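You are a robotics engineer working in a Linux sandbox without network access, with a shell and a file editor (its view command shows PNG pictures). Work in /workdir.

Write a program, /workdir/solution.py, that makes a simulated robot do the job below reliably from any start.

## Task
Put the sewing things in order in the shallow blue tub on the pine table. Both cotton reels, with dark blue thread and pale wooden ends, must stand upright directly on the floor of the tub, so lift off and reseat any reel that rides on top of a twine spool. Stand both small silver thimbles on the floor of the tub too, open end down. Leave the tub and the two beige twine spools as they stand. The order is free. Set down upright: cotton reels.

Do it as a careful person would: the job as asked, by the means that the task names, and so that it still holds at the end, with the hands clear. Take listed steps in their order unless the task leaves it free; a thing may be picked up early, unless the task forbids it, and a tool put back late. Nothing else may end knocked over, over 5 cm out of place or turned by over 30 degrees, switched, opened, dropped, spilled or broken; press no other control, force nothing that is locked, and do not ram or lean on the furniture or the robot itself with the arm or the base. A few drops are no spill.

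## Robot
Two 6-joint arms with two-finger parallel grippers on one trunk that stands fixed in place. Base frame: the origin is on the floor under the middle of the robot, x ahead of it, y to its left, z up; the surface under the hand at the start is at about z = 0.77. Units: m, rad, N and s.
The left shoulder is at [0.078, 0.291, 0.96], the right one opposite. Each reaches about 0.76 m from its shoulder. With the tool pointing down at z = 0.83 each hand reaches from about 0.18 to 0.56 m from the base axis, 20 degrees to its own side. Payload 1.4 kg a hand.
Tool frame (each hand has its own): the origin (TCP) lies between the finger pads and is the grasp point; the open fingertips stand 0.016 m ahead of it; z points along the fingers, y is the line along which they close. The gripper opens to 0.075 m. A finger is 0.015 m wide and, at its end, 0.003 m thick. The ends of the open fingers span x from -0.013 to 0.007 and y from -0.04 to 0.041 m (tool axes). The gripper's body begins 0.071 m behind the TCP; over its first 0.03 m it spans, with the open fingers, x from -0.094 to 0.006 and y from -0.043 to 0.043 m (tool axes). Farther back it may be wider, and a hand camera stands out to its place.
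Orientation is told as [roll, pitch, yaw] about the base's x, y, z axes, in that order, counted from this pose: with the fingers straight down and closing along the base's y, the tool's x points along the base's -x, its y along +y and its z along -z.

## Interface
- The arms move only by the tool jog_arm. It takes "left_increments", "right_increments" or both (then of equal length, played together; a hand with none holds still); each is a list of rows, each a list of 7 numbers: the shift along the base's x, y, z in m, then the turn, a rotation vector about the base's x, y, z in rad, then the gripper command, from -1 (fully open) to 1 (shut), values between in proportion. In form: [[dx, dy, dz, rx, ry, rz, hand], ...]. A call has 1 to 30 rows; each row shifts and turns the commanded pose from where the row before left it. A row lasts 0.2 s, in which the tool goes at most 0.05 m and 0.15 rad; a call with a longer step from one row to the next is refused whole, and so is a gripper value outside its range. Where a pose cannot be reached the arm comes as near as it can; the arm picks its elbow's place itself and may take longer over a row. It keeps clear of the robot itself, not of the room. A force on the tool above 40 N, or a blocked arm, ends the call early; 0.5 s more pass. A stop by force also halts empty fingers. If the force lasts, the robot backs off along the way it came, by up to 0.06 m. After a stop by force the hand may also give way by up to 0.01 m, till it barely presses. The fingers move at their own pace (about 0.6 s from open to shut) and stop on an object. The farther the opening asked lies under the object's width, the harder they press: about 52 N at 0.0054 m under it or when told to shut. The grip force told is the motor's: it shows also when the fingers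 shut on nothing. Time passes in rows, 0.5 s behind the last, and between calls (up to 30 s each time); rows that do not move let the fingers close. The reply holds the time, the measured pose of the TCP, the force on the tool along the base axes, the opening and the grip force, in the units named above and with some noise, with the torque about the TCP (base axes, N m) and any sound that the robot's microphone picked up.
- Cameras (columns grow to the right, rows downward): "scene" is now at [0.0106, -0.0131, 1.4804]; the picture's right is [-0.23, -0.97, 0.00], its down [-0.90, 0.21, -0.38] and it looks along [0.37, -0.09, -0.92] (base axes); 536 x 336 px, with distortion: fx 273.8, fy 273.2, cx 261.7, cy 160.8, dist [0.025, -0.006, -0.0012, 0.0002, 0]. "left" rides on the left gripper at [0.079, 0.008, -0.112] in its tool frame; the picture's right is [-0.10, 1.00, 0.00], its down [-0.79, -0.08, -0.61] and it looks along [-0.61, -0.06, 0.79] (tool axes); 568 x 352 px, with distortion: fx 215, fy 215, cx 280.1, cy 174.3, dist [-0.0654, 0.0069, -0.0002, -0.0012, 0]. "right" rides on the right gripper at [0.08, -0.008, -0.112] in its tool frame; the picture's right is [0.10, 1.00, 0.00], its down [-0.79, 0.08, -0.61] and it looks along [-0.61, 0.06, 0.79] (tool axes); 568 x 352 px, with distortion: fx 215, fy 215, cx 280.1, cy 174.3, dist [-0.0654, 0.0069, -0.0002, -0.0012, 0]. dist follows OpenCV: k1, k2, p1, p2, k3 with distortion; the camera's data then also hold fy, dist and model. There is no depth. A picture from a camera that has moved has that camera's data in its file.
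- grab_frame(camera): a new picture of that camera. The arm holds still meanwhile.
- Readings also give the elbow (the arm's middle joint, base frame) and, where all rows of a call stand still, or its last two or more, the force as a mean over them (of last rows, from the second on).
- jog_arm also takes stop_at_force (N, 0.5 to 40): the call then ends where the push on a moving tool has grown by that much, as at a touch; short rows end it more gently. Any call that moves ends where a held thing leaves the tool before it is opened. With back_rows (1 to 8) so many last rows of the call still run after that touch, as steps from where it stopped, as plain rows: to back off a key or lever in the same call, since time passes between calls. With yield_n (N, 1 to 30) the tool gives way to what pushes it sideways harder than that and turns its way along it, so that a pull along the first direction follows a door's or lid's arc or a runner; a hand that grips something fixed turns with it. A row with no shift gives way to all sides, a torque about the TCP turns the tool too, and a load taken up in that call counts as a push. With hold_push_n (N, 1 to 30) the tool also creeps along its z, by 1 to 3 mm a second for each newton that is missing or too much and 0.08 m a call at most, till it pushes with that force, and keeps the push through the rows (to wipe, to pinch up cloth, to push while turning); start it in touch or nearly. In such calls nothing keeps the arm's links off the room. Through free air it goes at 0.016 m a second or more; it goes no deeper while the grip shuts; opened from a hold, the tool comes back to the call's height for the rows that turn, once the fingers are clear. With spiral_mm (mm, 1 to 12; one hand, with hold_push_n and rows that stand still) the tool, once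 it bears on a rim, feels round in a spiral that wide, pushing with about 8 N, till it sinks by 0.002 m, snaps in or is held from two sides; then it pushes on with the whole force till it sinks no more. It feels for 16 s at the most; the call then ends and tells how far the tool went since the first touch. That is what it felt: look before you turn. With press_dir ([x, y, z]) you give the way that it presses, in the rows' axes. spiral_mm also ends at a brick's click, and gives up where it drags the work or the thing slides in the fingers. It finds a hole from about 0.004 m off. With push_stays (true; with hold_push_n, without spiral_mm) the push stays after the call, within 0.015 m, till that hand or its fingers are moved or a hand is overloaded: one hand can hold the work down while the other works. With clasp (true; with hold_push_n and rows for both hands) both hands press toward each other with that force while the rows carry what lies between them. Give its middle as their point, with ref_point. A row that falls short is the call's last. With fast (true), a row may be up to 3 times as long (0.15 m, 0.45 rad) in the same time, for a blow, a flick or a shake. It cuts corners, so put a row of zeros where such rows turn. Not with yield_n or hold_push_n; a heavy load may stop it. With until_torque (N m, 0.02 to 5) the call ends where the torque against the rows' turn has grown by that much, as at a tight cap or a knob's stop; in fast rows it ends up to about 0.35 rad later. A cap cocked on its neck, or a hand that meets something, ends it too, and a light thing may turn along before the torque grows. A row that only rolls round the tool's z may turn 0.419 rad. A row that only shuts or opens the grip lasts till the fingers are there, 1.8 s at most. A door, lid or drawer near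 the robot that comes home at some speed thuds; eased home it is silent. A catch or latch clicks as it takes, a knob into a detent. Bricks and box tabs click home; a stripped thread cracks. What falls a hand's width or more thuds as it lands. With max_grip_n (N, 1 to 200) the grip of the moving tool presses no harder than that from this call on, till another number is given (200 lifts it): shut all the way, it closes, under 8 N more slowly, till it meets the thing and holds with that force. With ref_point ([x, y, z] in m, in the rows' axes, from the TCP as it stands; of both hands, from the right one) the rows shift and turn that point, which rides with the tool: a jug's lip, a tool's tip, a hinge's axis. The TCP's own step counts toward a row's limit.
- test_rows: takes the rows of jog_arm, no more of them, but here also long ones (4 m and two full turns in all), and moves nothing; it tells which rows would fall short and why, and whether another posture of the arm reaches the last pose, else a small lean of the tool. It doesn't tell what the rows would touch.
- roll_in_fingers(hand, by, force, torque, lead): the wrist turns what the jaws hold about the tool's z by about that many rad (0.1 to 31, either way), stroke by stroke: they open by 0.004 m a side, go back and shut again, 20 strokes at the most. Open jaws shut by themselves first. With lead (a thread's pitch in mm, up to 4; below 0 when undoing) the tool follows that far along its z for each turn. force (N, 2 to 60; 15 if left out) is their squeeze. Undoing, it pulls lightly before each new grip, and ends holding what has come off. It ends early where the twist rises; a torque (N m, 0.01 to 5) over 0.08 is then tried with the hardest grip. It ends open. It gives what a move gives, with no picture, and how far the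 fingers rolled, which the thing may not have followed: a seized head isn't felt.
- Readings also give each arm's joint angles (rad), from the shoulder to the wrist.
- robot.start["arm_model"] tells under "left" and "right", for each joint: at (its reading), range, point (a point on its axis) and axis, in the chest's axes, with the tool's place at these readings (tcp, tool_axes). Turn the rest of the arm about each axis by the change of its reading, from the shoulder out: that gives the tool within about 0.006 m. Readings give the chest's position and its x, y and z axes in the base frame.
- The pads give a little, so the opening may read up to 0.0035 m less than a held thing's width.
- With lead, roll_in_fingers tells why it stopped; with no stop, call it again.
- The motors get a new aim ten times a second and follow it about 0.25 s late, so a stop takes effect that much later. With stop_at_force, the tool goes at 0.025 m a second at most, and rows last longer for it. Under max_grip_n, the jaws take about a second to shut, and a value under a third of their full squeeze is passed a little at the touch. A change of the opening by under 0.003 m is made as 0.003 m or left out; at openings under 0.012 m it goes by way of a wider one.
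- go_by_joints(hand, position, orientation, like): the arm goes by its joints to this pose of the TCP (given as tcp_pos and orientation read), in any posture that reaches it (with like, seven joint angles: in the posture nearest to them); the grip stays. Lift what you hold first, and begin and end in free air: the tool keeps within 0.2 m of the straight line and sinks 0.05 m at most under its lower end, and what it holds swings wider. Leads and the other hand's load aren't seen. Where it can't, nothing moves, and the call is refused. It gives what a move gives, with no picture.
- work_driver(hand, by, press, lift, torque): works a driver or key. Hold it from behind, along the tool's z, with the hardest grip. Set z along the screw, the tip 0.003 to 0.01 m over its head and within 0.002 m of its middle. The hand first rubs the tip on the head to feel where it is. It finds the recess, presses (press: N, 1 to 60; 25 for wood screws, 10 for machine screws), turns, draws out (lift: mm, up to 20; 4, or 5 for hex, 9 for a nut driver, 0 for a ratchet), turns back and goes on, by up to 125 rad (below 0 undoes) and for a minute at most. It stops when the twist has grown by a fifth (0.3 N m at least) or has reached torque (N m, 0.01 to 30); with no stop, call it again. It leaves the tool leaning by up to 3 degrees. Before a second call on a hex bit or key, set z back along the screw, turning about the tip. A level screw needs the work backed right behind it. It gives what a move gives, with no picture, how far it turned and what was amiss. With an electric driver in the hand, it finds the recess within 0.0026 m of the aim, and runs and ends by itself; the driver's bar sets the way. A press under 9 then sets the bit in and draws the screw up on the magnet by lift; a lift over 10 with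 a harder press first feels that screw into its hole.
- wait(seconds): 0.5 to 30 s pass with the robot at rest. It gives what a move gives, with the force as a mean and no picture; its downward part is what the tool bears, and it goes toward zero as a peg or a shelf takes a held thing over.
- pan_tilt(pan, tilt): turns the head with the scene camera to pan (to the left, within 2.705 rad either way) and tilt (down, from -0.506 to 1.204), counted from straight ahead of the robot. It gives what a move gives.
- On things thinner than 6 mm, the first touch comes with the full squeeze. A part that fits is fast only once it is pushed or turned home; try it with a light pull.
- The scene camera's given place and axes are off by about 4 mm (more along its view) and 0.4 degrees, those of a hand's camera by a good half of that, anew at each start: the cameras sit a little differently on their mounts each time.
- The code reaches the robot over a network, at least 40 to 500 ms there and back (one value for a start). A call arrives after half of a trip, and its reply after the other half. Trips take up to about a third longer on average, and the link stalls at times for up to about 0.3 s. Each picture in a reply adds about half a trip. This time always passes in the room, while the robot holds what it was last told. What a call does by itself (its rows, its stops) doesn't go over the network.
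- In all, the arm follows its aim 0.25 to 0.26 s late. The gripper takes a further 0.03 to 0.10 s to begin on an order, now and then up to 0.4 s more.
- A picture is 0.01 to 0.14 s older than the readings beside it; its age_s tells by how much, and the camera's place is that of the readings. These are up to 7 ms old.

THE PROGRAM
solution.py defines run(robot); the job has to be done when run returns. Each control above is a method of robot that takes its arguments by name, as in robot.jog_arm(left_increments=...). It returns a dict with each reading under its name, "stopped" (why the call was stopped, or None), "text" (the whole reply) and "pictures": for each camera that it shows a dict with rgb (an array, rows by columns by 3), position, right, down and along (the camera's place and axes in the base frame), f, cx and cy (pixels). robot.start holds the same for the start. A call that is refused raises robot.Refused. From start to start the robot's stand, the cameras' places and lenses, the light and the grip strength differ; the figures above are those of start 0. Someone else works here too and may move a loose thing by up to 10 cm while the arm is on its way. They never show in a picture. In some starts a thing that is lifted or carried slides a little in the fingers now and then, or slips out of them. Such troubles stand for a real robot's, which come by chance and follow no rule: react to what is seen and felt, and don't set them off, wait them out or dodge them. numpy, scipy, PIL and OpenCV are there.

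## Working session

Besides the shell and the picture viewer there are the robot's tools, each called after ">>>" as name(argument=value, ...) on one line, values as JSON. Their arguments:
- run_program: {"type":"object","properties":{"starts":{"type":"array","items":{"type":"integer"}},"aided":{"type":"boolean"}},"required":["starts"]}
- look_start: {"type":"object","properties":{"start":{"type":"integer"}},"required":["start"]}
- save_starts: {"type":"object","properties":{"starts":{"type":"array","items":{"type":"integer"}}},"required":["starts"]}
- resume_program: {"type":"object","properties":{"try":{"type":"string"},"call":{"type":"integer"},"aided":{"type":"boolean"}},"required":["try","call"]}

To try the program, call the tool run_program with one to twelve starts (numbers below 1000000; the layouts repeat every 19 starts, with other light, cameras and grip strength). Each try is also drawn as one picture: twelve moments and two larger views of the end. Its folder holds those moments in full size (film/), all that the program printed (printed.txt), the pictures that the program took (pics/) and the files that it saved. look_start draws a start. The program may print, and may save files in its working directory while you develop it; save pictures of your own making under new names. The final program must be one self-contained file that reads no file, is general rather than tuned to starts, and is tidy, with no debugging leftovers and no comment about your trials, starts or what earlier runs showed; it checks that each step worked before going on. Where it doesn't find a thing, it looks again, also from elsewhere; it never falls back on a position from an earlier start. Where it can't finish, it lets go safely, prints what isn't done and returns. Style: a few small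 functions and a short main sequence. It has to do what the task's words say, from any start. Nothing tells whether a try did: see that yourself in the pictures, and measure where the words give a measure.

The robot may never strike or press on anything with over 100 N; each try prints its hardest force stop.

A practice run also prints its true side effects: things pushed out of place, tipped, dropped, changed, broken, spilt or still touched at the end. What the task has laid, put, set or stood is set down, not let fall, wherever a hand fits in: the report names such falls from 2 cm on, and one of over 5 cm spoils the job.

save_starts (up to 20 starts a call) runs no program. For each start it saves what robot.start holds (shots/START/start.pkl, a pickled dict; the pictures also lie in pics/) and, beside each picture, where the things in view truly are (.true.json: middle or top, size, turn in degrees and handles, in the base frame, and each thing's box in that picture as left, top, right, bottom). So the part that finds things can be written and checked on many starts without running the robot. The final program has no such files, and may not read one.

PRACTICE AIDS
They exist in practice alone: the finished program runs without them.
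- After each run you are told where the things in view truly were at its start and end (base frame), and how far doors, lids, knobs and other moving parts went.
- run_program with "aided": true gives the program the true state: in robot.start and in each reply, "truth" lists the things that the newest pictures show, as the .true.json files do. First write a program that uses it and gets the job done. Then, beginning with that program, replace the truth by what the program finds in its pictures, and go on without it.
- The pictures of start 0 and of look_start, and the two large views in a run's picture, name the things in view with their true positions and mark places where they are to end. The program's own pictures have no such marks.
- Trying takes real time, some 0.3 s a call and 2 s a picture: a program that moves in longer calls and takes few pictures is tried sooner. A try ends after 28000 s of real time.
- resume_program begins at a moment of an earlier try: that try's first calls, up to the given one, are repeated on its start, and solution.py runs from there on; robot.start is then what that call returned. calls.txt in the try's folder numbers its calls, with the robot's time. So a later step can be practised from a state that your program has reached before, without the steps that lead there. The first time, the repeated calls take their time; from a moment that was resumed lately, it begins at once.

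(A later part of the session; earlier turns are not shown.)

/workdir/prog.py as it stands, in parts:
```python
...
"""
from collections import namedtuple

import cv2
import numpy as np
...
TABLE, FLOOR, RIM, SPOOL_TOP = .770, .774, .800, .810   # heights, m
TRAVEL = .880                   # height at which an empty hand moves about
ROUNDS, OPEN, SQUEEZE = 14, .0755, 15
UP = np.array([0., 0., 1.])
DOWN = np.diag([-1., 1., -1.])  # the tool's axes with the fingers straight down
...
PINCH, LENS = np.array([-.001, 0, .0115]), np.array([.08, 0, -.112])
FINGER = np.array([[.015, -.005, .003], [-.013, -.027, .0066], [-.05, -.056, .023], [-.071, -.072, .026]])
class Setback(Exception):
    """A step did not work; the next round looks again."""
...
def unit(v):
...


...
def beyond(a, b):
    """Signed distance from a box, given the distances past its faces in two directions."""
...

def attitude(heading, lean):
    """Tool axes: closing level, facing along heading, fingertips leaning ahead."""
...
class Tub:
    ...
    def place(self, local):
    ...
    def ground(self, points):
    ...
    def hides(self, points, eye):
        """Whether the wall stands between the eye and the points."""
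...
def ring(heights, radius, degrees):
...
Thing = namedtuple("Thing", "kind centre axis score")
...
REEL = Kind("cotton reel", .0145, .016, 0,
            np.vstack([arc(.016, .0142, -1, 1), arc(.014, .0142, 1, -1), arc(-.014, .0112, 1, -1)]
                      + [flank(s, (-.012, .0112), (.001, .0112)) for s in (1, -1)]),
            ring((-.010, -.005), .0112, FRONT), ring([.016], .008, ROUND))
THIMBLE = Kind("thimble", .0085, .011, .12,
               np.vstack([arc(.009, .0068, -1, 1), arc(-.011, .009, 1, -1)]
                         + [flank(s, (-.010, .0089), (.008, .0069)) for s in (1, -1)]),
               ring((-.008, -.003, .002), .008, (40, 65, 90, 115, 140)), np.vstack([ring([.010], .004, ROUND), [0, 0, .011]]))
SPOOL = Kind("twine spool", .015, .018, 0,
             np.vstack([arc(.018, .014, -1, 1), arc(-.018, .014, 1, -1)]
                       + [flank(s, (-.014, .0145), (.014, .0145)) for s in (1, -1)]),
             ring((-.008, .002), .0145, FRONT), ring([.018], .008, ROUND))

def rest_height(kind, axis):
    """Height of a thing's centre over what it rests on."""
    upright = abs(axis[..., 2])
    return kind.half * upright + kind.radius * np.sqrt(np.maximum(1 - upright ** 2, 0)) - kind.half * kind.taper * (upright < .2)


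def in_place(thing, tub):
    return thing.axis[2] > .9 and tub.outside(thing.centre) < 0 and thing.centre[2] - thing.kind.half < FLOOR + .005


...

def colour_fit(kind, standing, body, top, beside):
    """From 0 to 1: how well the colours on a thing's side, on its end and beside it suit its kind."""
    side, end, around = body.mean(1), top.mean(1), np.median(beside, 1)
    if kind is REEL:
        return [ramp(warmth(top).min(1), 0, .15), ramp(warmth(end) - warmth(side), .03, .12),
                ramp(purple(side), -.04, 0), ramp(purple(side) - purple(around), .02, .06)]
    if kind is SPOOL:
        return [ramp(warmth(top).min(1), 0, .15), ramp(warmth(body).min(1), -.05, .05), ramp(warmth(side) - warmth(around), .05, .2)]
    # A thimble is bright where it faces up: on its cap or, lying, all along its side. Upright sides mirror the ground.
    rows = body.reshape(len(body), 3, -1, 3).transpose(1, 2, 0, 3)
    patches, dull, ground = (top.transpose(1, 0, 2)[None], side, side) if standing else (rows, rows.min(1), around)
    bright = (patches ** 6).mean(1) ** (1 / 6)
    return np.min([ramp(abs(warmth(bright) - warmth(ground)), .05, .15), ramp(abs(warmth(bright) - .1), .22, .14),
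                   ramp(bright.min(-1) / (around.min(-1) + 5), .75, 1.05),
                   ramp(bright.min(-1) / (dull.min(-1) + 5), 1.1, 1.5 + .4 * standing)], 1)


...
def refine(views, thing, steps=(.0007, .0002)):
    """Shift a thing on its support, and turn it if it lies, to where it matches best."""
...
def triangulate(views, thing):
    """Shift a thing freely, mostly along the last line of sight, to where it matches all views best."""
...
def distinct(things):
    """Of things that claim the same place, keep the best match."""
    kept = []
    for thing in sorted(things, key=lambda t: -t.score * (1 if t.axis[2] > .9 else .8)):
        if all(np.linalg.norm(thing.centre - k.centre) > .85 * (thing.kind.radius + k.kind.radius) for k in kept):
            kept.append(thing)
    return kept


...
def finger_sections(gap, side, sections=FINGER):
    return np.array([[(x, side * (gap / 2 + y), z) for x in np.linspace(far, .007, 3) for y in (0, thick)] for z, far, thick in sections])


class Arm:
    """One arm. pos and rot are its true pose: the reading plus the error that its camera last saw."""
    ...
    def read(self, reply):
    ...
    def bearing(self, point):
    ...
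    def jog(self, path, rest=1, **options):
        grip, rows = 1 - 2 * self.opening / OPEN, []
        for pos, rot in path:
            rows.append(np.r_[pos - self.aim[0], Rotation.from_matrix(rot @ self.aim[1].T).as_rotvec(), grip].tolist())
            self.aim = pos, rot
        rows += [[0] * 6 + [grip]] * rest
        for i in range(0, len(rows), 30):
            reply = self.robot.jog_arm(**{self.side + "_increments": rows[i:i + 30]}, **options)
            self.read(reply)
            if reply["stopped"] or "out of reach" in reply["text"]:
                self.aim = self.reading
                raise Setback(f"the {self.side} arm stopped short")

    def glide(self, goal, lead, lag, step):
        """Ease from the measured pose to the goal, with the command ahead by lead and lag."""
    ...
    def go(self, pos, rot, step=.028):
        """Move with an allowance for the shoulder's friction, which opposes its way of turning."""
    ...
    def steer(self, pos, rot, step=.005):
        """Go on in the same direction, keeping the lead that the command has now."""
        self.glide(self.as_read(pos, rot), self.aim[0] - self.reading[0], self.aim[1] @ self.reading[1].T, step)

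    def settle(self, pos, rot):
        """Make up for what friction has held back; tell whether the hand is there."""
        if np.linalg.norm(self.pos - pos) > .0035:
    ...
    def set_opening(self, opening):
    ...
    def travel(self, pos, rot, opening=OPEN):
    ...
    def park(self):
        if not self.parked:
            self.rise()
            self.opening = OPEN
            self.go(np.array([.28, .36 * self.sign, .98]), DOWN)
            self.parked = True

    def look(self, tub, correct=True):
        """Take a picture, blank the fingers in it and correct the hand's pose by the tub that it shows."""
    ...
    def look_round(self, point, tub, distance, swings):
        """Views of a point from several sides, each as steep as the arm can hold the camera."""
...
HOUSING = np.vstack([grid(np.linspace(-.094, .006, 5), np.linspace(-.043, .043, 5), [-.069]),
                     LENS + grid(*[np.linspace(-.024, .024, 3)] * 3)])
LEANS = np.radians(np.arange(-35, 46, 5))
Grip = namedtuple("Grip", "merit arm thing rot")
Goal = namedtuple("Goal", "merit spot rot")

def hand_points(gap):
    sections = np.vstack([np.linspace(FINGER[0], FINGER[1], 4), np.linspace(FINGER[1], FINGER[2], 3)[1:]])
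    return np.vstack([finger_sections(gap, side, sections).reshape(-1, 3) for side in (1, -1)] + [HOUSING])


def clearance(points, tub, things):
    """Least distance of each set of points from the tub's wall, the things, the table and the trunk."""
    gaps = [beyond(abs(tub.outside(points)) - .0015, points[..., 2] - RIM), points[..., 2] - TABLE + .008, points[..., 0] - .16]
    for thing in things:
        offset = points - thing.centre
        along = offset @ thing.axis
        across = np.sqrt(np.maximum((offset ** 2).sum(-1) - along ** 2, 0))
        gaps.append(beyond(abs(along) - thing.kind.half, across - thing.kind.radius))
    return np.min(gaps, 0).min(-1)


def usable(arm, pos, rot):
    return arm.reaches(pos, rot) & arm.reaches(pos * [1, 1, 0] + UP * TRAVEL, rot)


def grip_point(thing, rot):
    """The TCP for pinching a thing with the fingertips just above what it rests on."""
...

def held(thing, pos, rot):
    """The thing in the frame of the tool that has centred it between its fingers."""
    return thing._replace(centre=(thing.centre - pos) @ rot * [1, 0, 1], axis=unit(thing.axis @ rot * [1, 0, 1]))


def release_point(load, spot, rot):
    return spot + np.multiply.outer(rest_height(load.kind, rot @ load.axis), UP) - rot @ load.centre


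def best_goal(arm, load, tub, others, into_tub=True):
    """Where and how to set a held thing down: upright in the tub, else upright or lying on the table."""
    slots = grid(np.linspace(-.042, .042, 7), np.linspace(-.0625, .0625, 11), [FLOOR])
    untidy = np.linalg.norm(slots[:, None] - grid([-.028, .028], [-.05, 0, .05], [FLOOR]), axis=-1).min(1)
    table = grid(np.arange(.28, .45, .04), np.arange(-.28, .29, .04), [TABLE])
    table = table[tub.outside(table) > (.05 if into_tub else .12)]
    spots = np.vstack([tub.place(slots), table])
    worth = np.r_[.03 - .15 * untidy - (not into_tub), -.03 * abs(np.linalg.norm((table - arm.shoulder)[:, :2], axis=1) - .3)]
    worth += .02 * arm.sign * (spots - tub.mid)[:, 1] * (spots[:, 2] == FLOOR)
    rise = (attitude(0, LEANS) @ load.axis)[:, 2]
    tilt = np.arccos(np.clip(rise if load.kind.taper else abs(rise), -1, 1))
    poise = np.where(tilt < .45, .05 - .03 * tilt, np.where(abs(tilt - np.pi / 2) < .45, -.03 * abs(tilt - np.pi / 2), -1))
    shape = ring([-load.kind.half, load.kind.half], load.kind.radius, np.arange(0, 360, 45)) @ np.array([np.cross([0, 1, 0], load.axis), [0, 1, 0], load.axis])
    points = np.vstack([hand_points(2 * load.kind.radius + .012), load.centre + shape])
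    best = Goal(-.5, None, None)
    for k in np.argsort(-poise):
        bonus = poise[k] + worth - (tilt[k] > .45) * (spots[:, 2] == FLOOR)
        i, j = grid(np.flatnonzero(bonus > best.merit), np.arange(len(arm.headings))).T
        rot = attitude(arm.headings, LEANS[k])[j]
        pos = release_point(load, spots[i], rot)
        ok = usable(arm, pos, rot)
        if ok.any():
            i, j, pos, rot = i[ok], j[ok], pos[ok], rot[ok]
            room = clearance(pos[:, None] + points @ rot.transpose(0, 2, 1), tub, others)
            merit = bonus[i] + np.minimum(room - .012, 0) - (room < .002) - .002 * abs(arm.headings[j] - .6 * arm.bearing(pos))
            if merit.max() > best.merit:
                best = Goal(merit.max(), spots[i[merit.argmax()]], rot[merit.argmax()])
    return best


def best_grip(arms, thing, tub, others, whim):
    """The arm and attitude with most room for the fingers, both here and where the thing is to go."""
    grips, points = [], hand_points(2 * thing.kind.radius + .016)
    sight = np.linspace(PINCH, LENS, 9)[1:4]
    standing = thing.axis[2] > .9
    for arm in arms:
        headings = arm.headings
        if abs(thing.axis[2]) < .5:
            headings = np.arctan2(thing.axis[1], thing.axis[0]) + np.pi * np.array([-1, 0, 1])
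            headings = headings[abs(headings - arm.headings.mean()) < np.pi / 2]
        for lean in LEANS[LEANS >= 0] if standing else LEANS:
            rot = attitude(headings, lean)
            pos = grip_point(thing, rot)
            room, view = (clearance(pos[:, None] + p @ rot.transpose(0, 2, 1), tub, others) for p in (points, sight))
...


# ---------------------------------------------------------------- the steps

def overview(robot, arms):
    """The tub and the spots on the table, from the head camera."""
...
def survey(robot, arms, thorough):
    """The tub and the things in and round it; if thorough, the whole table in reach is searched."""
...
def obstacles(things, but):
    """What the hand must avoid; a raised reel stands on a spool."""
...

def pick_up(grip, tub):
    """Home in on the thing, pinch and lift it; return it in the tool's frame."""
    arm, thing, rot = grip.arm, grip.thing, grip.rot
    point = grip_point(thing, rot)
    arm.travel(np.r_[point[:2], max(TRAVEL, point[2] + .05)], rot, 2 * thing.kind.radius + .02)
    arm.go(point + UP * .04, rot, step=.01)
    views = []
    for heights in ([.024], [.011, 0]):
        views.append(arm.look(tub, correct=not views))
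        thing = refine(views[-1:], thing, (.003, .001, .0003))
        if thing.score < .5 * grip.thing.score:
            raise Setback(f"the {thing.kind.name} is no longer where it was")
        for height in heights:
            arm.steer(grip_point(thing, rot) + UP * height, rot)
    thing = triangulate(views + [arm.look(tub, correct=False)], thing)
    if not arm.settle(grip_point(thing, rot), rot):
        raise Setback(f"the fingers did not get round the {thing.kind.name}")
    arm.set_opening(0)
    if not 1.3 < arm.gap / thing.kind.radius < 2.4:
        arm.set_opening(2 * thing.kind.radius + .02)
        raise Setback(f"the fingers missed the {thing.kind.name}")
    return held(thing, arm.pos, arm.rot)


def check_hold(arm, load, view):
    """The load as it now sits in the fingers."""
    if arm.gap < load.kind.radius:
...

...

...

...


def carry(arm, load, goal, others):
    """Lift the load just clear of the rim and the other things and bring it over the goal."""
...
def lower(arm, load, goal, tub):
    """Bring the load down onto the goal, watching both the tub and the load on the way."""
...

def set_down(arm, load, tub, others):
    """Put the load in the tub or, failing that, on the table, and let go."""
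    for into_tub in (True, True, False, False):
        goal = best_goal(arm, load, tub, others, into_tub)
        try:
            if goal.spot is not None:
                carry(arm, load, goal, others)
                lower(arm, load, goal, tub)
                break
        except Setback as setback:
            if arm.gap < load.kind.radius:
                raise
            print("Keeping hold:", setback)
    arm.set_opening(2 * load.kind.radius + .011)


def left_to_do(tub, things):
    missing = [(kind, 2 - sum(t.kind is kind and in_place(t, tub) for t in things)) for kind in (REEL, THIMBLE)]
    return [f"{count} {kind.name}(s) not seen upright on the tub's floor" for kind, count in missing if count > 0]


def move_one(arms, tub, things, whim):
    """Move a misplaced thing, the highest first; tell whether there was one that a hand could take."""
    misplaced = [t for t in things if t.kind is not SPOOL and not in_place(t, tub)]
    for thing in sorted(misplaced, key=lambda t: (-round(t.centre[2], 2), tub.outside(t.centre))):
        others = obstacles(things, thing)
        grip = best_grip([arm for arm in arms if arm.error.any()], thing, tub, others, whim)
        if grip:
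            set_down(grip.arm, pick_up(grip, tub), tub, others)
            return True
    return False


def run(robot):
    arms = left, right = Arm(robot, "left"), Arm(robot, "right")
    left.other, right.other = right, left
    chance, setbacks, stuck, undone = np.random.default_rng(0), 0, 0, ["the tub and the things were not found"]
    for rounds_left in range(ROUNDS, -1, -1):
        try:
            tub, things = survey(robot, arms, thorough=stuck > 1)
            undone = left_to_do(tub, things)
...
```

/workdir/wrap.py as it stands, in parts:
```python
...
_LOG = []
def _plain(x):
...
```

```bash
cd /workdir && python - <<'EOF'
s=open('prog.py').read()
def rep(a,b):
    global s
    assert s.count(a)==1,(s.count(a),a)
    s=s.replace(a,b)
def block(start,end,new):
    global s
    i=s.index(start); j=s.index(end,i+1) if end else len(s); s=s[:i]+new+s[j:]
block("def rest_height","def in_place",'''def extent(kind, cosine):
    """Half of a thing's size along a direction that has this cosine to its axis."""
    return kind.half * abs(cosine) + kind.radius * np.sqrt(np.maximum(1 - cosine ** 2, 0))


def rest_height(kind, axis):
    """Height of a thing's centre over what it rests on."""
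    return extent(kind, axis[..., 2]) - kind.half * kind.taper * (abs(axis[..., 2]) < .2)


def standing(thing):
    return thing.axis[2] > .9


''')
rep("    return thing.axis[2] > .9 and tub.outside","    return standing(thing) and tub.outside")
rep("(1 if t.axis[2] > .9 else .8)","(1 if standing(t) else .8)")
rep("def colour_fit(kind, standing, body","def colour_fit(kind, upright, body")
rep("side, side) if standing else","side, side) if upright else"); rep(".4 * standing",".4 * upright")
rep('''            rows.append(np.r_[pos - self.aim[0], Rotation.from_matrix(rot @ self.aim[1].T).as_rotvec(), grip].tolist())
''','''            shift, twist = pos - self.aim[0], Rotation.from_matrix(rot @ self.aim[1].T).as_rotvec()
            parts = int(max(np.linalg.norm(shift) / .048, np.linalg.norm(twist) / .145)) + 1
            rows += [[*(shift / parts).tolist(), *(twist / parts).tolist(), grip]] * parts
''')
rep('''self.aim[1] @ self.reading[1].T, step)
''','''self.aim[1] @ self.reading[1].T, step)
        if np.linalg.norm(self.aim[0] - self.reading[0]) > .02:
            raise Setback(f"something is in the way of the {self.side} hand")
''')
rep('''            self.go(np.array([.28, .36 * self.sign, .98]), DOWN)
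''','''            self.glide((np.array([.28, .36 * self.sign, .975]), DOWN), 0, np.eye(3), .028)
''')
block("Grip = namedtuple","def hand_points",'''Grip = namedtuple("Grip", "merit arm thing rot opening")
Goal = namedtuple("Goal", "merit spot rot")


''')
block("def hand_points","def usable",'''def hand_points(gap):
    sections = np.vstack([np.linspace(FINGER[0], FINGER[1], 4), np.linspace(FINGER[1], FINGER[2], 3)[1:]])
    return np.vstack([PINCH] + [finger_sections(gap, side, sections).reshape(-1, 3) for side in (1, -1)] + [HOUSING])


def clearance(points, tub, things):
    """Least room of each set of points from the table, the trunk, the things and the wall that its first point faces."""
    outside = tub.outside(points)
    gaps = [beyond(outside * np.sign(outside[..., :1]) - .0015, points[..., 2] - RIM), points[..., 2] - TABLE + .01, points[..., 0] - .16]
    for thing in things:
        offset = points - thing.centre
        along = offset @ thing.axis
        across = np.sqrt(np.maximum((offset ** 2).sum(-1) - along ** 2, 0))
        gaps.append(beyond(abs(along) - thing.kind.half, across - thing.kind.radius))
    return np.min(gaps, 0).min(-1)


''')
block("def held(","def release_point",'''def held(thing, pos, rot):
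    """The thing in the frame of the tool that has centred and squared it between its fingers."""
    axis = thing.axis @ rot
    return thing._replace(centre=(thing.centre - pos) @ rot * [1, 0, 1], axis=unit(axis * ([0, 1, 0] if abs(axis[1]) > .7 else [1, 0, 1])))


def width(load):
    return 2 * extent(load.kind, load.axis[1])


''')
block("    shape = ring(","    best = Goal(",'''    shape = ring([-load.kind.half, load.kind.half], load.kind.radius, np.arange(0, 360, 45))
    points = np.vstack([hand_points(width(load) + .012), load.centre + Rotation.align_vectors([load.axis], [UP])[0].apply(shape)])
    facing = arm.headings + arm.sign * np.pi / 2 * abs(load.axis[1])
''')
rep(".002 * abs(arm.headings[j] - .6 * arm.bearing(pos))",".002 * abs(facing[j] - .6 * arm.bearing(pos))")
block("def best_grip","# ---------------------------------------------------------------- the steps",'''def approaches(arm, thing):
    """Groups of headings, each with a lean. A lying thing is taken by its sides or by its ends."""
    if abs(thing.axis[2]) > .5:
        return [(arm.headings, lean) for lean in LEANS if lean >= 0 or not standing(thing)]
    headings = np.arctan2(thing.axis[1], thing.axis[0]) + np.pi / 2 * np.arange(-3, 4)
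    return [(heading, lean) for heading in headings[abs(headings - arm.headings.mean()) < np.pi / 2, None] for lean in LEANS]


def best_grip(arms, thing, tub, others, whim):
    """The arm and attitude with most room for the fingers, both here and where the thing is to go."""
    grips, sight = [], np.linspace(PINCH, LENS, 13)[:6]
    for arm in arms:
        for headings, lean in approaches(arm, thing):
            rot = attitude(headings, lean)
            pos = grip_point(thing, rot)
            gap = width(held(thing, pos[0], rot[0])) + .004
            room, view = (clearance(pos[:, None] + p @ rot.transpose(0, 2, 1), tub, others) for p in (hand_points(gap), sight))
            merit = np.minimum(room - .016, 0) + .5 * np.minimum(view - .004, 0) - .006 * abs(lean - .26) + whim(len(headings))
            merit -= .002 * abs(headings - .6 * arm.bearing(pos)) + .04 * np.linalg.norm(thing.centre - arm.shoulder)
            merit -= (room < .003) | ~usable(arm, pos, rot)
            if merit.max() > -.5:
                k = merit.argmax()
                goal = best_goal(arm, held(thing, pos[k], rot[k]), tub, others)
                if goal.spot is not None:
                    grips.append(Grip(merit[k] + goal.merit, arm, thing, rot[k], gap + min(room[k], .016)))
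    return max(grips, key=lambda grip: grip.merit, default=None)


''')
block("def pick_up","def check_hold",'''def pick_up(grip, tub):
    """Home in on the thing and pinch it; return it in the tool's frame."""
    arm, thing, rot = grip.arm, grip.thing, grip.rot
    point, views = grip_point(thing, rot), []
    arm.travel(np.r_[point[:2], max(TRAVEL, point[2] + .05)], rot, grip.opening)
    arm.go(point + UP * .04, rot, step=.01)
    for heights in ([.024], [.011, 0]):
        views.append(arm.look(tub, correct=not views))
        if not tub.hides(thing.centre - UP * .005, views[-1].eye):
            thing = refine(views[-1:], thing, (.003, .001, .0003))
            if thing.score < .5 * grip.thing.score:
                raise Setback(f"the {thing.kind.name} is no longer where it was")
        for height in heights:
            arm.steer(grip_point(thing, rot) + UP * height, rot)
    thing = triangulate(views + [arm.look(tub, correct=False)], thing)
    if not arm.settle(grip_point(thing, rot), rot):
        raise Setback(f"the fingers did not get round the {thing.kind.name}")
    arm.set_opening(0)
    load = held(thing, arm.pos, arm.rot)
    if not .65 < arm.gap / width(load) < 1.2:
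        arm.set_opening(grip.opening)
        raise Setback(f"the fingers missed the {thing.kind.name}")
    return load


''')
block("def set_down",None,'''def set_down(arm, load, tub, others):
    """Put the load in the tub or, failing that, on the table; let go and tell where it is."""
    for into_tub in (True, True, False, False):
        goal = best_goal(arm, load, tub, others, into_tub)
        try:
            if goal.spot is not None:
                carry(arm, load, goal, others)
                lower(arm, load, goal, tub)
                break
        except Setback as setback:
            if arm.gap < load.kind.radius:
                raise
            print("Keeping hold:", setback)
    arm.set_opening(width(load) + .011)
    return arm.pos + arm.rot @ load.centre


def left_to_do(tub, things):
    missing = [(kind, 2 - sum(t.kind is kind and in_place(t, tub) for t in things)) for kind in (REEL, THIMBLE)]
    return [f"{count} {kind.name}(s) not seen upright on the tub's floor" for kind, count in missing if count > 0]


def to_move(tub, things, seated):
    """The things that are out of place or have fallen into it, the highest first."""
    def settled(thing):
        return in_place(thing, tub) and any(np.linalg.norm(thing.centre - place) < .015 for place in seated)

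    return sorted((t for t in things if t.kind is not SPOOL and not settled(t)),
                  key=lambda t: (-round(t.centre[2], 2), tub.outside(t.centre)))


def move_one(arms, tub, things, seated, whim):
    """Move the first thing that a hand can take; tell whether there was one."""
    for thing in to_move(tub, things, seated):
        others = obstacles(things, thing)
        grip = best_grip([arm for arm in arms if arm.error.any()], thing, tub, others, whim)
        if grip:
            seated.append(set_down(grip.arm, pick_up(grip, tub), tub, others))
            return True
    return False


def run(robot):
    arms = left, right = Arm(robot, "left"), Arm(robot, "right")
    left.other, right.other = right, left
    chance, setbacks, stuck = np.random.default_rng(0), 0, 0
    seated, undone = None, ["the tub and the things were not found"]
    for rounds_left in range(ROUNDS, -1, -1):
        try:
            tub, things = survey(robot, arms, thorough=stuck > 1)
            undone = left_to_do(tub, things)
            if seated is None:
                seated = [t.centre for t in things if t.kind is not SPOOL and in_place(t, tub)]
            if not (undone or to_move(tub, things, seated)) or not rounds_left or stuck > 2:
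                break
            moved = move_one(arms, tub, things, seated, lambda count: chance.normal(0, .0004 * setbacks, count))
            stuck = 0 if moved else stuck + 1
        except Setback as setback:
            print("Trying again:", setback)
            setbacks += 1
    for arm in arms:
        with suppress(Setback):
            arm.park()
    print("Not done: " + "; ".join(undone) if undone else "Done.")
''')
rep("from collections import namedtuple\n","from collections import namedtuple\nfrom contextlib import suppress\n")
rep("np.linspace(far, .007, 3) for y in","np.linspace(far, .007, 4) for y in")
open('prog.py','w').write(s)
EOF
cat > t29.py <<'EOF'
"""planner on logged and on random lying cases"""
import pickle,numpy as np,time,collections,sys
from prog import *
import prog as P
np.set_printoptions(suppress=True,precision=3,linewidth=200)
class R: start=pickle.load(open('shots/0/start.pkl','rb'))
arms=[Arm(R,'left'),Arm(R,'right')]
def att(R): return 'h%d l%d'%(np.degrees(np.arctan2(-R[0,1],R[1,1])),np.degrees(np.arcsin(np.cross(R[:,1],[0,0,1])@R[:,2])))
def show(t,tub,others,quiet=False):
    t0=time.time(); g=best_grip(arms,t,tub,others,lambda n:0)
    if not g: 
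        if not quiet: print('  none')
        return 'none'
    load=held(t,grip_point(t,g.rot),g.rot); goal=best_goal(g.arm,load,tub,others); up=(goal.rot@load.axis)[2]
    if not quiet: print('  ',t.kind.name,(t.centre-tub.mid)[:2],g.arm.side,att(g.rot),'open %.3f'%(g.opening-width(load)),'->',goal.spot-tub.mid,att(goal.rot),'up %.2f'%up,'%.3f %.1fs'%(g.merit,time.time()-t0))
    return ('tub' if goal.spot[2]==FLOOR else 'table-up' if abs(up)>.8 else 'table-ends' if abs(load.axis[1])>.7 else 'table-lie')
if __name__=='__main__':
  for mid in([.45,.04],[.4,-.01],[.5,-.01]):
    tub=Tub(mid+[0]); sp=[Thing(SPOOL,tub.place(np.array([x,-.052,.792])),UP,1) for x in(-.032,.032)]
    T=[Thing(k,tub.place(np.array(c)),UP,1) for k,c in((REEL,[-.032,-.052,.826]),(REEL,[-.08,-.16,.786]),(THIMBLE,[-.06,.16,.781]),(THIMBLE,[.04,.16,.781]))]
    print(mid)
    for i in range(4):
        others=sp+T[:i]+T[i+1:]; show(T[i],tub,others); g=best_grip(arms,T[i],tub,others,lambda n:0); goal=best_goal(g.arm,held(T[i],grip_point(T[i],g.rot),g.rot),tub,others); T[i]=T[i]._replace(centre=goal.spot+UP*T[i].kind.half)
  tub=Tub([.4,-.01,0]); sp=[Thing(SPOOL,tub.place(np.array([x,-.052,.792])),UP,1) for x in(-.032,.032)]
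  for c,a in(([.004,-.023],55),([.021,-.023],40)): show(Thing(REEL,tub.place(np.array(c+[.7885])),np.array([np.cos(np.radians(a)),np.sin(np.radians(a)),0]),1),tub,sp)
EOF
python t29.py
```

```text
[0.45, 0.04]
   cotton reel [-0.032 -0.052] left h-25 l14 open 0.014 -> [0.028 0.038 0.774] h-15 l14 up 1.00 0.053 2.0s
   cotton reel [-0.08 -0.16] right h14 l19 open 0.020 -> [-0.028  0.     0.774] h-5 l20 up 1.00 0.062 1.9s
   thimble [-0.06  0.16] left h-15 l14 open 0.020 -> [-0.028  0.05   0.774] h5 l14 up 1.00 0.064 1.5s
   thimble [0.04 0.16] left h-5 l14 open 0.020 -> [0.028 0.    0.774] h-85 l14 up 1.00 0.058 2.4s
[0.4, -0.01]
   cotton reel [-0.032 -0.052] right h25 l5 open 0.014 -> [-0.028  0.     0.774] h35 l5 up 1.00 0.056 2.8s
   cotton reel [-0.08 -0.16] right h15 l14 open 0.020 -> [0.028 0.    0.774] h5 l14 up 1.00 0.065 2.5s
   thimble [-0.06  0.16] left h-15 l14 open 0.020 -> [0.028 0.05  0.774] h5 l14 up 1.00 0.065 2.6s
   thimble [0.04 0.16] left h-15 l14 open 0.020 -> [-0.028  0.05   0.774] h5 l14 up 1.00 0.062 2.0s
[0.5, -0.01]
   cotton reel [-0.032 -0.052] right h14 l19 open 0.014 -> [-0.028  0.     0.774] h-5 l20 up 1.00 0.052 1.6s
   cotton reel [-0.08 -0.16] right h14 l30 open 0.020 -> [0.028 0.    0.774] h5 l30 up 1.00 0.060 1.8s
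   thimble [-0.06  0.16] left h-15 l14 open 0.020 -> [-0.028  0.05   0.774] h5 l14 up 1.00 0.062 1.4s
   thimble [0.04 0.16] left h-15 l24 open 0.020 -> [0.028 0.05  0.774] h5 l25 up 1.00 0.058 0.8s
   cotton reel [ 0.004 -0.023] left h54 l-30 open 0.008 -> [0.028 0.    0.774] h-25 l35 up 0.91 0.027 1.7s
   cotton reel [ 0.021 -0.023] left h-50 l35 open 0.014 -> [-0.04  0.29  0.77] h-95 l-24 up -0.00 -0.031 0.9s
```

```bash
cd /workdir && python - <<'EOF'
s=open('prog.py').read()
def rep(a,b):
    global s
    assert s.count(a)==1,(s.count(a),a)
    s=s.replace(a,b)
rep("def best_goal(arm, load, tub, others, into_tub=True):","def best_goal(arm, load, origin, tub, others, into_tub=True):")
rep("    worth += .02 * arm.sign * (spots - tub.mid)[:, 1] * (spots[:, 2] == FLOOR)\n","    worth -= .025 * np.linalg.norm(spots - origin, axis=1)\n")
rep("best_goal(arm, held(thing, pos[k], rot[k]), tub, others)","best_goal(arm, held(thing, pos[k], rot[k]), pos[k], tub, others)")
rep("best_goal(arm, load, tub, others, into_tub)\n","best_goal(arm, load, arm.pos, tub, others, into_tub)\n")
rep('''    grips, sight = [], np.linspace(PINCH, LENS, 13)[:6]
''','''    grips, sight = [], np.linspace(PINCH, LENS, 13)[:6]
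    beside = [t for t in others if np.linalg.norm((t.centre - thing.centre)[:2]) > .015]
''')
rep("tub, others) for p in (hand_points(gap), sight))","tub, beside) for p in (hand_points(gap), sight))")
open('prog.py','w').write(s)
t=open('t29.py').read().replace("best_goal(g.arm,load,tub","best_goal(g.arm,load,t.centre,tub").replace("g.rot),g.rot),tub,others); T[i]","g.rot),g.rot),T[i].centre,tub,others); T[i]"); open('t29.py','w').write(t)
EOF
python t29.py
cat > t30.py <<'EOF'
from t29 import *
from multiprocessing import Pool
def one(seed):
    rng=np.random.default_rng(seed); tub=Tub([*([.45,.04],[.4,-.01],[.5,-.01],[.45,-.01])[seed%4],0])
    oth=[Thing(SPOOL,tub.place(np.array([x,-.052,.792])),UP,1) for x in(-.032,.032)]
    k=(REEL,THIMBLE)[seed//4%2]; inside=seed//8%2
    oth+=[Thing(REEL,tub.place(np.array([x,0,.79])),UP,1) for x in(-.028,.028)][:2 if k is THIMBLE else rng.integers(2)]
    while True:
        a=rng.uniform(-np.pi,np.pi); ax=unit(np.array([np.cos(a),np.sin(a),-k.taper]))
        c=tub.place(np.r_[rng.uniform(-1,1,2)*([.06,.08] if inside else [.14,.22]),0]); c[2]=tub.ground(c)+rest_height(k,ax)
        if (tub.outside(c)<0)!=inside: continue
        pts=c+Rotation.align_vectors([ax],[UP])[0].apply(np.vstack([[0,0,0],ring([-k.half,0,k.half],k.radius,np.arange(0,360,30))]))
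        if clearance(pts,tub,oth)>0: break
    return k.name,inside,show(Thing(k,c,ax,1),tub,oth,True)
if __name__=='__main__':
    with Pool(2) as p: C=collections.Counter(p.map(one,range(240)))
    for k in sorted(C): print(k,C[k])
EOF
OMP_NUM_THREADS=1 python t30.py
```

```text
[0.45, 0.04]
   cotton reel [-0.032 -0.052] left h-25 l14 open 0.020 -> [-0.028  0.     0.774] h-15 l14 up 1.00 0.057 2.8s
   cotton reel [-0.08 -0.16] right h14 l30 open 0.020 -> [0.028 0.    0.774] h5 l30 up 1.00 0.056 2.4s
   thimble [-0.06  0.16] left h-15 l14 open 0.020 -> [-0.028  0.05   0.774] h5 l14 up 1.00 0.061 2.4s
   thimble [0.04 0.16] left h-5 l14 open 0.020 -> [0.028 0.05  0.774] h5 l14 up 1.00 0.057 1.5s
[0.4, -0.01]
   cotton reel [-0.032 -0.052] right h25 l5 open 0.020 -> [-0.028  0.     0.774] h35 l5 up 1.00 0.060 2.9s
   cotton reel [-0.08 -0.16] right h15 l14 open 0.020 -> [0.028 0.    0.774] h5 l14 up 1.00 0.060 2.9s
   thimble [-0.06  0.16] left h-15 l14 open 0.020 -> [-0.028  0.05   0.774] h5 l14 up 1.00 0.061 2.2s
   thimble [0.04 0.16] left h-15 l14 open 0.020 -> [0.028 0.05  0.774] h5 l14 up 1.00 0.058 2.3s
[0.5, -0.01]
   cotton reel [-0.032 -0.052] right h14 l19 open 0.020 -> [-0.028  0.     0.774] h-5 l20 up 1.00 0.056 1.7s
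   cotton reel [-0.08 -0.16] right h14 l30 open 0.020 -> [0.028 0.    0.774] h5 l30 up 1.00 0.055 1.7s
   thimble [-0.06  0.16] left h-15 l14 open 0.020 -> [-0.028  0.05   0.774] h5 l14 up 1.00 0.058 1.5s
   thimble [0.04 0.16] left h-15 l24 open 0.020 -> [0.028 0.05  0.774] h5 l25 up 1.00 0.054 0.8s
   cotton reel [ 0.004 -0.023] left h54 l-30 open 0.008 -> [0.028 0.    0.774] h-25 l35 up 0.91 0.026 1.1s
   cotton reel [ 0.021 -0.023] right h-50 l35 open 0.014 -> [-0.12 -0.07  0.77] h115 l25 up 0.00 -0.036 0.5s
('cotton reel', 0, 'none') 3
('cotton reel', 0, 'table-ends') 5
('cotton reel', 0, 'table-lie') 1
('cotton reel', 0, 'table-up') 15
('cotton reel', 0, 'tub') 36
('cotton reel', 1, 'none') 8
('cotton reel', 1, 'table-ends') 15
('cotton reel', 1, 'table-lie') 1
('cotton reel', 1, 'table-up') 12
('cotton reel', 1, 'tub') 24
('thimble', 0, 'none') 6
('thimble', 0, 'table-ends') 19
('thimble', 0, 'table-lie') 11
('thimble', 0, 'table-up') 15
('thimble', 0, 'tub') 9
('thimble', 1, 'none') 25
('thimble', 1, 'table-ends') 14
('thimble', 1, 'table-lie') 21
```

```bash
cd /workdir && python - <<'EOF'
s=open('prog.py').read()
def rep(a,b):
    global s
    assert s.count(a)==1,(s.count(a),a)
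    s=s.replace(a,b)
rep("    worth -= .025 * np.linalg.norm(spots - origin, axis=1)\n","    worth -= .025 * np.linalg.norm(spots - origin, axis=1) + .03 * abs(load.axis[1])\n")
open('prog.py','w').write(s)
t=open('t30.py').read().replace("    return k.name,inside,show(Thing(k,c,ax,1),tub,oth,True)","""    t=Thing(k,c,ax,1); way=[]
    for i in range(5):
        g=best_grip(arms,t,tub,oth,lambda n:0)
        if not g: way.append('none'); break
        load=held(t,grip_point(t,g.rot),g.rot); goal=best_goal(g.arm,load,t.centre,tub,oth); ax=goal.rot@load.axis
        if goal.spot[2]==FLOOR: way.append('tub'); break
        way.append('up' if abs(ax[2])>.8 else 'ends' if abs(load.axis[1])>.7 else 'lie')
        ax=UP if abs(ax[2])>.8 else unit(unit(ax*[1,1,0])-UP*k.taper); t=Thing(k,goal.spot+UP*rest_height(k,ax),ax,1)
    return k.name,inside,' '.join(way)"""); open('t30.py','w').write(t)
EOF
OMP_NUM_THREADS=1 python t30.py
```

```text
Still running in the background as job /tmp/bash_jobs.1000/9a53bfb7970d (pid 5548).
```

```bash
cd /workdir && cat > collect2.py <<'EOF'


# ---------------- data collection ----------------
refine = lambda views, thing, steps=None: thing
triangulate = lambda views, thing: thing
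check_hold = lambda arm, load, view: load
def _update(p, arms, T):
    tub, _ = overview(p, arms); truth = [r for n, k, r in _LOG if n == 'grab_frame'][-1]['truth']
    top = [t.get('top') or t['centre'] for t in truth if 'tub' in t['name']][0]; off = (tub.mid - top) * [1, 1, 0]
    out = []
    for k in (REEL, THIMBLE, SPOOL):
        for t in truth:
            if t['name'] == k.name and 'centre' in t:
                c = np.array(t['centre']) + off; ax = UP if t.get('tilt', 0) < 30 else -UP
                if 30 <= t.get('tilt', 0) < 150:
                    old = min([x for x in T if x.kind is k], key=lambda x: np.linalg.norm(x.centre - c)); h = unit(old.axis * [1, 1, 0])
                    y = np.radians(t['yaw'] + 90); g = np.array([np.cos(y), np.sin(y), 0]); g *= np.sign(g @ h)
                    ax = unit((g if g @ h > .9 else h) - UP * k.taper)
                out.append(Thing(k, c, ax, .2))
    _LOG.append(('note', dict(name='known', args=[], cpu=0), _plain([t._replace(centre=t.centre - off) for t in out])))
    return tub, out
def _grips(arms, thing, tub, others, rng):
    out = []
    for arm in arms:
        if (thing.centre[1] - tub.mid[1]) * arm.sign < -.09: continue
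        for hs, lean in approaches(arm, thing):
            for h in hs:
                if standing(thing) and abs(h - arm.bearing(thing.centre)) > .6: continue
                rot = attitude(h, lean); pos = grip_point(thing, rot); load = held(thing, pos, rot)
                if usable(arm, pos, rot) and clearance(pos + hand_points(width(load) + .014) @ rot.T, tub, [t for t in others if np.linalg.norm((t.centre - thing.centre)[:2]) > .015]) > .003:
                    out.append((Grip(0, arm, thing, rot, width(load) + .016), load))
    return [out[i] for i in rng.permutation(len(out))]
def _relay(arms, T, i, tub, inside, away, rng, invert=False):
    thing = T[i]; others = obstacles(T, thing); G = [g for g in _grips(arms, thing, tub, others, rng) if abs(g[1].axis[1]) < .5]
    for n in range(20000 if G else 0):
        g, load = G[n % len(G)]; arm = g.arm
        spot = tub.place(np.r_[rng.uniform(-1, 1, 2) * [.045, .065], FLOOR]) if inside else np.array([rng.uniform(.27, .5), tub.mid[1] + arm.sign * rng.uniform(.11, .22), TABLE])
        rot = attitude(rng.choice(arm.headings), rng.choice(LEANS[:-1])); ax = rot @ load.axis; pos = release_point(load, spot, rot)
        if (ax[2] > -.93) if invert else (abs(ax[2]) > .55 or away is not None and (ax[0] > 0) != away): continue
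        if not usable(arm, pos, rot) or any(np.linalg.norm((spot - t.centre)[:2]) < (.036 if inside else .07) for t in others): continue
        if inside and tub.outside(spot) > -.022 or clearance(pos + hand_points(width(load) + .014) @ rot.T, tub, others) < .005: continue
        try:
            load = pick_up(g, tub); goal = Goal(0, spot, rot); carry(arm, load, goal, others); lower(arm, load, goal, tub)
        except Setback as e: print(e)
        arm.set_opening(width(load) + .012); T[i] = Thing(thing.kind, spot + UP * .01, ax, .2)
        return
    print('no way', i)
def _views(arms, tub, T, rng):
    for arm in arms: arm.look_round(tub.mid, tub, .28, (-25, 25))
    for t in T:
        if not standing(t):
            if tub.outside(t.centre) > 0: min(arms, key=lambda a: np.linalg.norm(t.centre - a.shoulder)).look_round(t.centre, tub, .23, (-35, 0, 35))
            for g, load in _grips(arms, t, tub, obstacles(T, t), rng)[:3 if t.kind is THIMBLE else 2]:
                point = grip_point(t, g.rot); g.arm.travel(np.r_[point[:2], TRAVEL], g.rot, g.opening); g.arm.go(point + UP * .035, g.rot, step=.01); g.arm.look(tub)
def _run(p):
    arms = left, right = Arm(p, "left"), Arm(p, "right")
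    left.other, right.other = right, left
    rng = np.random.default_rng(int(p.start['pictures']['scene']['rgb'].sum()))
    tub, T = _update(p, arms, [])
    for arm in arms: arm.look_round(tub.mid, tub, .28, (-25, 25))
    for cycle in range(3):
        for i, t in sorted(enumerate(T), key=lambda x: -x[1].centre[2]):
            try:
                if t.kind is REEL and cycle == 0: _relay(arms, T, i, tub, t.centre[2] > .8, None, rng)
                if t.kind is THIMBLE: _relay(arms, T, i, tub, cycle == 1, i % 2 == 0 if cycle == 0 else None, rng, invert=cycle == 2 and t.axis[0] < -.7)
            except Setback as e: print(e)
        tub, T = _update(p, arms, T)
        try: _views(arms, tub, T, rng)
        except Setback as e: print(e)
    for a in arms: a.park()
EOF
cat prog.py wrap.py collect2.py > solution.py; python -c "import solution"
```

```text
(no output)
```

```bash
cat /tmp/bash_jobs.1000/9a53bfb7970d/stdout /tmp/bash_jobs.1000/9a53bfb7970d/stderr
```

```text
('cotton reel', 0, 'ends tub') 2
('cotton reel', 0, 'ends up tub') 3
('cotton reel', 0, 'lie lie lie lie lie') 1
('cotton reel', 0, 'none') 3
('cotton reel', 0, 'tub') 36
('cotton reel', 0, 'up tub') 15
('cotton reel', 1, 'ends lie lie lie lie') 5
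('cotton reel', 1, 'ends tub') 6
('cotton reel', 1, 'ends up tub') 1
('cotton reel', 1, 'lie lie lie lie lie') 3
('cotton reel', 1, 'lie tub') 1
('cotton reel', 1, 'none') 8
('cotton reel', 1, 'tub') 24
('cotton reel', 1, 'up tub') 12
('thimble', 0, 'ends lie lie lie lie') 4
('thimble', 0, 'ends up tub') 2
('thimble', 0, 'lie lie lie lie lie') 21
('thimble', 0, 'lie tub') 2
('thimble', 0, 'lie up tub') 1
('thimble', 0, 'none') 6
('thimble', 0, 'tub') 9
('thimble', 0, 'up tub') 15
('thimble', 1, 'ends lie lie lie lie') 2
('thimble', 1, 'ends up tub') 1
('thimble', 1, 'lie lie lie lie lie') 26
('thimble', 1, 'lie tub') 4
('thimble', 1, 'lie up tub') 2
('thimble', 1, 'none') 25
```

>>> run_program(starts=[102,106,107,108,109,113], aided=true)

```text
start 102: the program ran to its end; ended at 567 s after 317 calls; force stops 0; side effects: cotton reel tipped; cotton reel tipped; thimble tipped; thimble tipped; picture: runs/017_start102/film.png
truly, at the start (base frame, m): cotton reel middle [0.418, -0.062, 0.826], turned 90.0 degrees; tablet tub top [0.45, -0.01, 0.774], turned 90.0 degrees; cotton reel middle [0.37, -0.17, 0.786], turned 90.0 degrees; thimble middle [0.39, 0.15, 0.781], turned 90.0 degrees; thimble middle [0.49, 0.15, 0.781], turned 90.0 degrees; tablet tub middle [0.45, -0.01, 0.785], turned 90.0 degrees; twine spool middle [0.418, -0.062, 0.792], turned 90.0 degrees; twine spool middle [0.482, -0.062, 0.792], turned 90.0 degrees
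truly, at the end (base frame, m): cotton reel middle [0.503, -0.002, 0.789], turned 102.0 degrees; tablet tub top [0.466, -0.016, 0.774], turned 90.0 degrees; cotton reel middle [0.285, -0.2, 0.785], turned -156.0 degrees; thimble middle [0.505, 0.05, 0.782], turned -117.0 degrees; thimble middle [0.349, 0.143, 0.778], turned 132.0 degrees; twine spool middle [0.433, -0.068, 0.792], turned 90.0 degrees; twine spool middle [0.497, -0.068, 0.792], turned 90.0 degrees; tablet tub middle [0.466, -0.016, 0.785], turned 90.0 degrees
something is in the way of the left hand
no way 2

start 106: the program ran to its end; ended at 593 s after 296 calls; force stops 0; side effects: thimble tipped; thimble tipped; cotton reel was let fall 5 cm into its place; picture: runs/017_start106/film.png
truly, at the start (base frame, m): cotton reel middle [0.418, -0.062, 0.826], turned 90.0 degrees; tablet tub top [0.45, -0.01, 0.774], turned 90.0 degrees; cotton reel middle [0.37, -0.17, 0.786], turned 90.0 degrees; thimble middle [0.39, 0.15, 0.781], turned 90.0 degrees; thimble middle [0.49, 0.15, 0.781], turned 90.0 degrees; twine spool middle [0.418, -0.062, 0.792], turned 90.0 degrees; twine spool middle [0.482, -0.062, 0.792], turned 90.0 degrees; tablet tub middle [0.45, -0.01, 0.785], turned 90.0 degrees
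truly, at the end (base frame, m): cotton reel middle [0.416, 0.029, 0.79], turned 44.0 degrees; tablet tub top [0.45, -0.01, 0.774], turned 90.0 degrees; cotton reel middle [0.31, -0.109, 0.786], turned 92.0 degrees; thimble middle [0.41, -0.184, 0.778], turned -98.0 degrees; thimble middle [0.469, -0.154, 0.778], turned 163.0 degrees; twine spool middle [0.418, -0.062, 0.792], turned 90.0 degrees; twine spool middle [0.482, -0.062, 0.792], turned 90.0 degrees; tablet tub middle [0.45, -0.01, 0.785], turned 90.0 degrees
the left arm stopped short
the fingers missed the cotton reel
something is in the way of the left hand
something is in the way of the left hand

start 107: the program ran to its end; ended at 662 s after 348 calls; force stops 0; side effects: cotton reel tipped; cotton reel tipped; thimble tipped; thimble tipped; picture: runs/017_start107/film.png
truly, at the start (base frame, m): cotton reel middle [0.418, -0.012, 0.826], turned 90.0 degrees; tablet tub top [0.45, 0.04, 0.774], turned 90.0 degrees; cotton reel middle [0.37, -0.12, 0.786], turned 90.0 degrees; thimble middle [0.39, 0.2, 0.781], turned 90.0 degrees; thimble middle [0.49, 0.2, 0.781], turned 90.0 degrees; twine spool middle [0.418, -0.012, 0.792], turned 90.0 degrees; twine spool middle [0.482, -0.012, 0.792], turned 90.0 degrees; tablet tub middle [0.45, 0.04, 0.785], turned 90.0 degrees
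truly, at the end (base frame, m): cotton reel middle [0.428, 0.044, 0.788], turned -26.0 degrees; tablet tub top [0.45, 0.04, 0.774], turned 90.0 degrees; cotton reel middle [0.318, -0.183, 0.784], turned 105.0 degrees; thimble middle [0.441, 0.1, 0.782], turned 88.0 degrees; thimble middle [0.39, 0.214, 0.778], turned -20.0 degrees; tablet tub middle [0.45, 0.04, 0.785], turned 90.0 degrees; twine spool middle [0.418, -0.012, 0.792], turned 90.0 degrees; twine spool middle [0.482, -0.012, 0.792], turned 90.0 degrees
something is in the way of the right hand
no way 2

start 108: the program ran to its end; ended at 672 s after 373 calls; force stops 0; side effects: cotton reel tipped; cotton reel tipped; thimble tipped; thimble tipped; picture: runs/017_start108/film.png
truly, at the start (base frame, m): cotton reel middle [0.368, -0.062, 0.826], turned 90.0 degrees; tablet tub top [0.4, -0.01, 0.774], turned 90.0 degrees; cotton reel middle [0.32, -0.17, 0.786], turned 90.0 degrees; thimble middle [0.34, 0.15, 0.781], turned 90.0 degrees; thimble middle [0.44, 0.15, 0.781], turned 90.0 degrees; twine spool middle [0.368, -0.062, 0.792], turned 90.0 degrees; twine spool middle [0.432, -0.062, 0.792], turned 90.0 degrees; tablet tub middle [0.4, -0.01, 0.785], turned 90.0 degrees
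truly, at the end (base frame, m): cotton reel middle [0.404, 0.008, 0.789], turned 38.0 degrees; tablet tub top [0.4, -0.01, 0.774], turned 90.0 degrees; cotton reel middle [0.326, -0.221, 0.785], turned 173.0 degrees; thimble middle [0.396, 0.2, 0.778], turned -12.0 degrees; thimble middle [0.464, 0.131, 0.778], turned 44.0 degrees; twine spool middle [0.368, -0.062, 0.792], turned 90.0 degrees; twine spool middle [0.432, -0.062, 0.792], turned 90.0 degrees; tablet tub middle [0.4, -0.01, 0.785], turned 90.0 degrees

start 109: the program ran to its end; ended at 622 s after 313 calls; force stops 0; side effects: cotton reel tipped; thimble tipped; thimble tipped; picture: runs/017_start109/film.png
truly, at the start (base frame, m): cotton reel middle [0.468, -0.062, 0.826], turned 90.0 degrees; tablet tub top [0.5, -0.01, 0.774], turned 90.0 degrees; cotton reel middle [0.42, -0.17, 0.786], turned 90.0 degrees; thimble middle [0.44, 0.15, 0.781], turned 90.0 degrees; thimble middle [0.54, 0.15, 0.781], turned 90.0 degrees; twine spool middle [0.468, -0.062, 0.792], turned 90.0 degrees; tablet tub middle [0.5, -0.01, 0.785], turned 90.0 degrees; twine spool middle [0.532, -0.062, 0.792], turned 90.0 degrees
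truly, at the end (base frame, m): cotton reel middle [0.468, -0.062, 0.826], turned 90.0 degrees; tablet tub top [0.5, -0.011, 0.774], turned 90.0 degrees; cotton reel middle [0.296, -0.131, 0.785], turned 167.0 degrees; thimble middle [0.295, 0.137, 0.778], turned 1.0 degrees; thimble middle [0.469, 0.144, 0.778], turned 53.0 degrees; twine spool middle [0.468, -0.062, 0.792], turned 90.0 degrees; twine spool middle [0.532, -0.063, 0.792], turned 90.0 degrees
no way 0
something is in the way of the left hand

start 113: the program ran to its end; ended at 498 s after 284 calls; force stops 0; side effects: cotton reel tipped; cotton reel tipped; thimble tipped; picture: runs/017_start113/film.png
truly, at the start (base frame, m): cotton reel middle [0.418, -0.062, 0.826], turned 90.0 degrees; tablet tub top [0.45, -0.01, 0.774], turned 90.0 degrees; cotton reel middle [0.37, -0.17, 0.786], turned 90.0 degrees; thimble middle [0.39, 0.15, 0.781], turned 90.0 degrees; thimble middle [0.49, 0.15, 0.781], turned 90.0 degrees; tablet tub middle [0.45, -0.01, 0.785], turned 90.0 degrees; twine spool middle [0.418, -0.062, 0.792], turned 90.0 degrees; twine spool middle [0.482, -0.062, 0.792], turned 90.0 degrees
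truly, at the end (base frame, m): cotton reel middle [0.448, -0.004, 0.789], turned 143.0 degrees; tablet tub top [0.45, -0.01, 0.774], turned 90.0 degrees; cotton reel middle [0.291, -0.188, 0.785], turned 161.0 degrees; thimble middle [0.462, -0.135, 0.778], turned -67.0 degrees; thimble middle [0.498, 0.154, 0.781], turned 99.0 degrees; twine spool middle [0.418, -0.062, 0.792], turned 90.0 degrees; twine spool middle [0.482, -0.062, 0.792], turned 90.0 degrees; tablet tub middle [0.45, -0.01, 0.785], turned 90.0 degrees
something is in the way of the left hand
no way 3
the fingers missed the thimble
```

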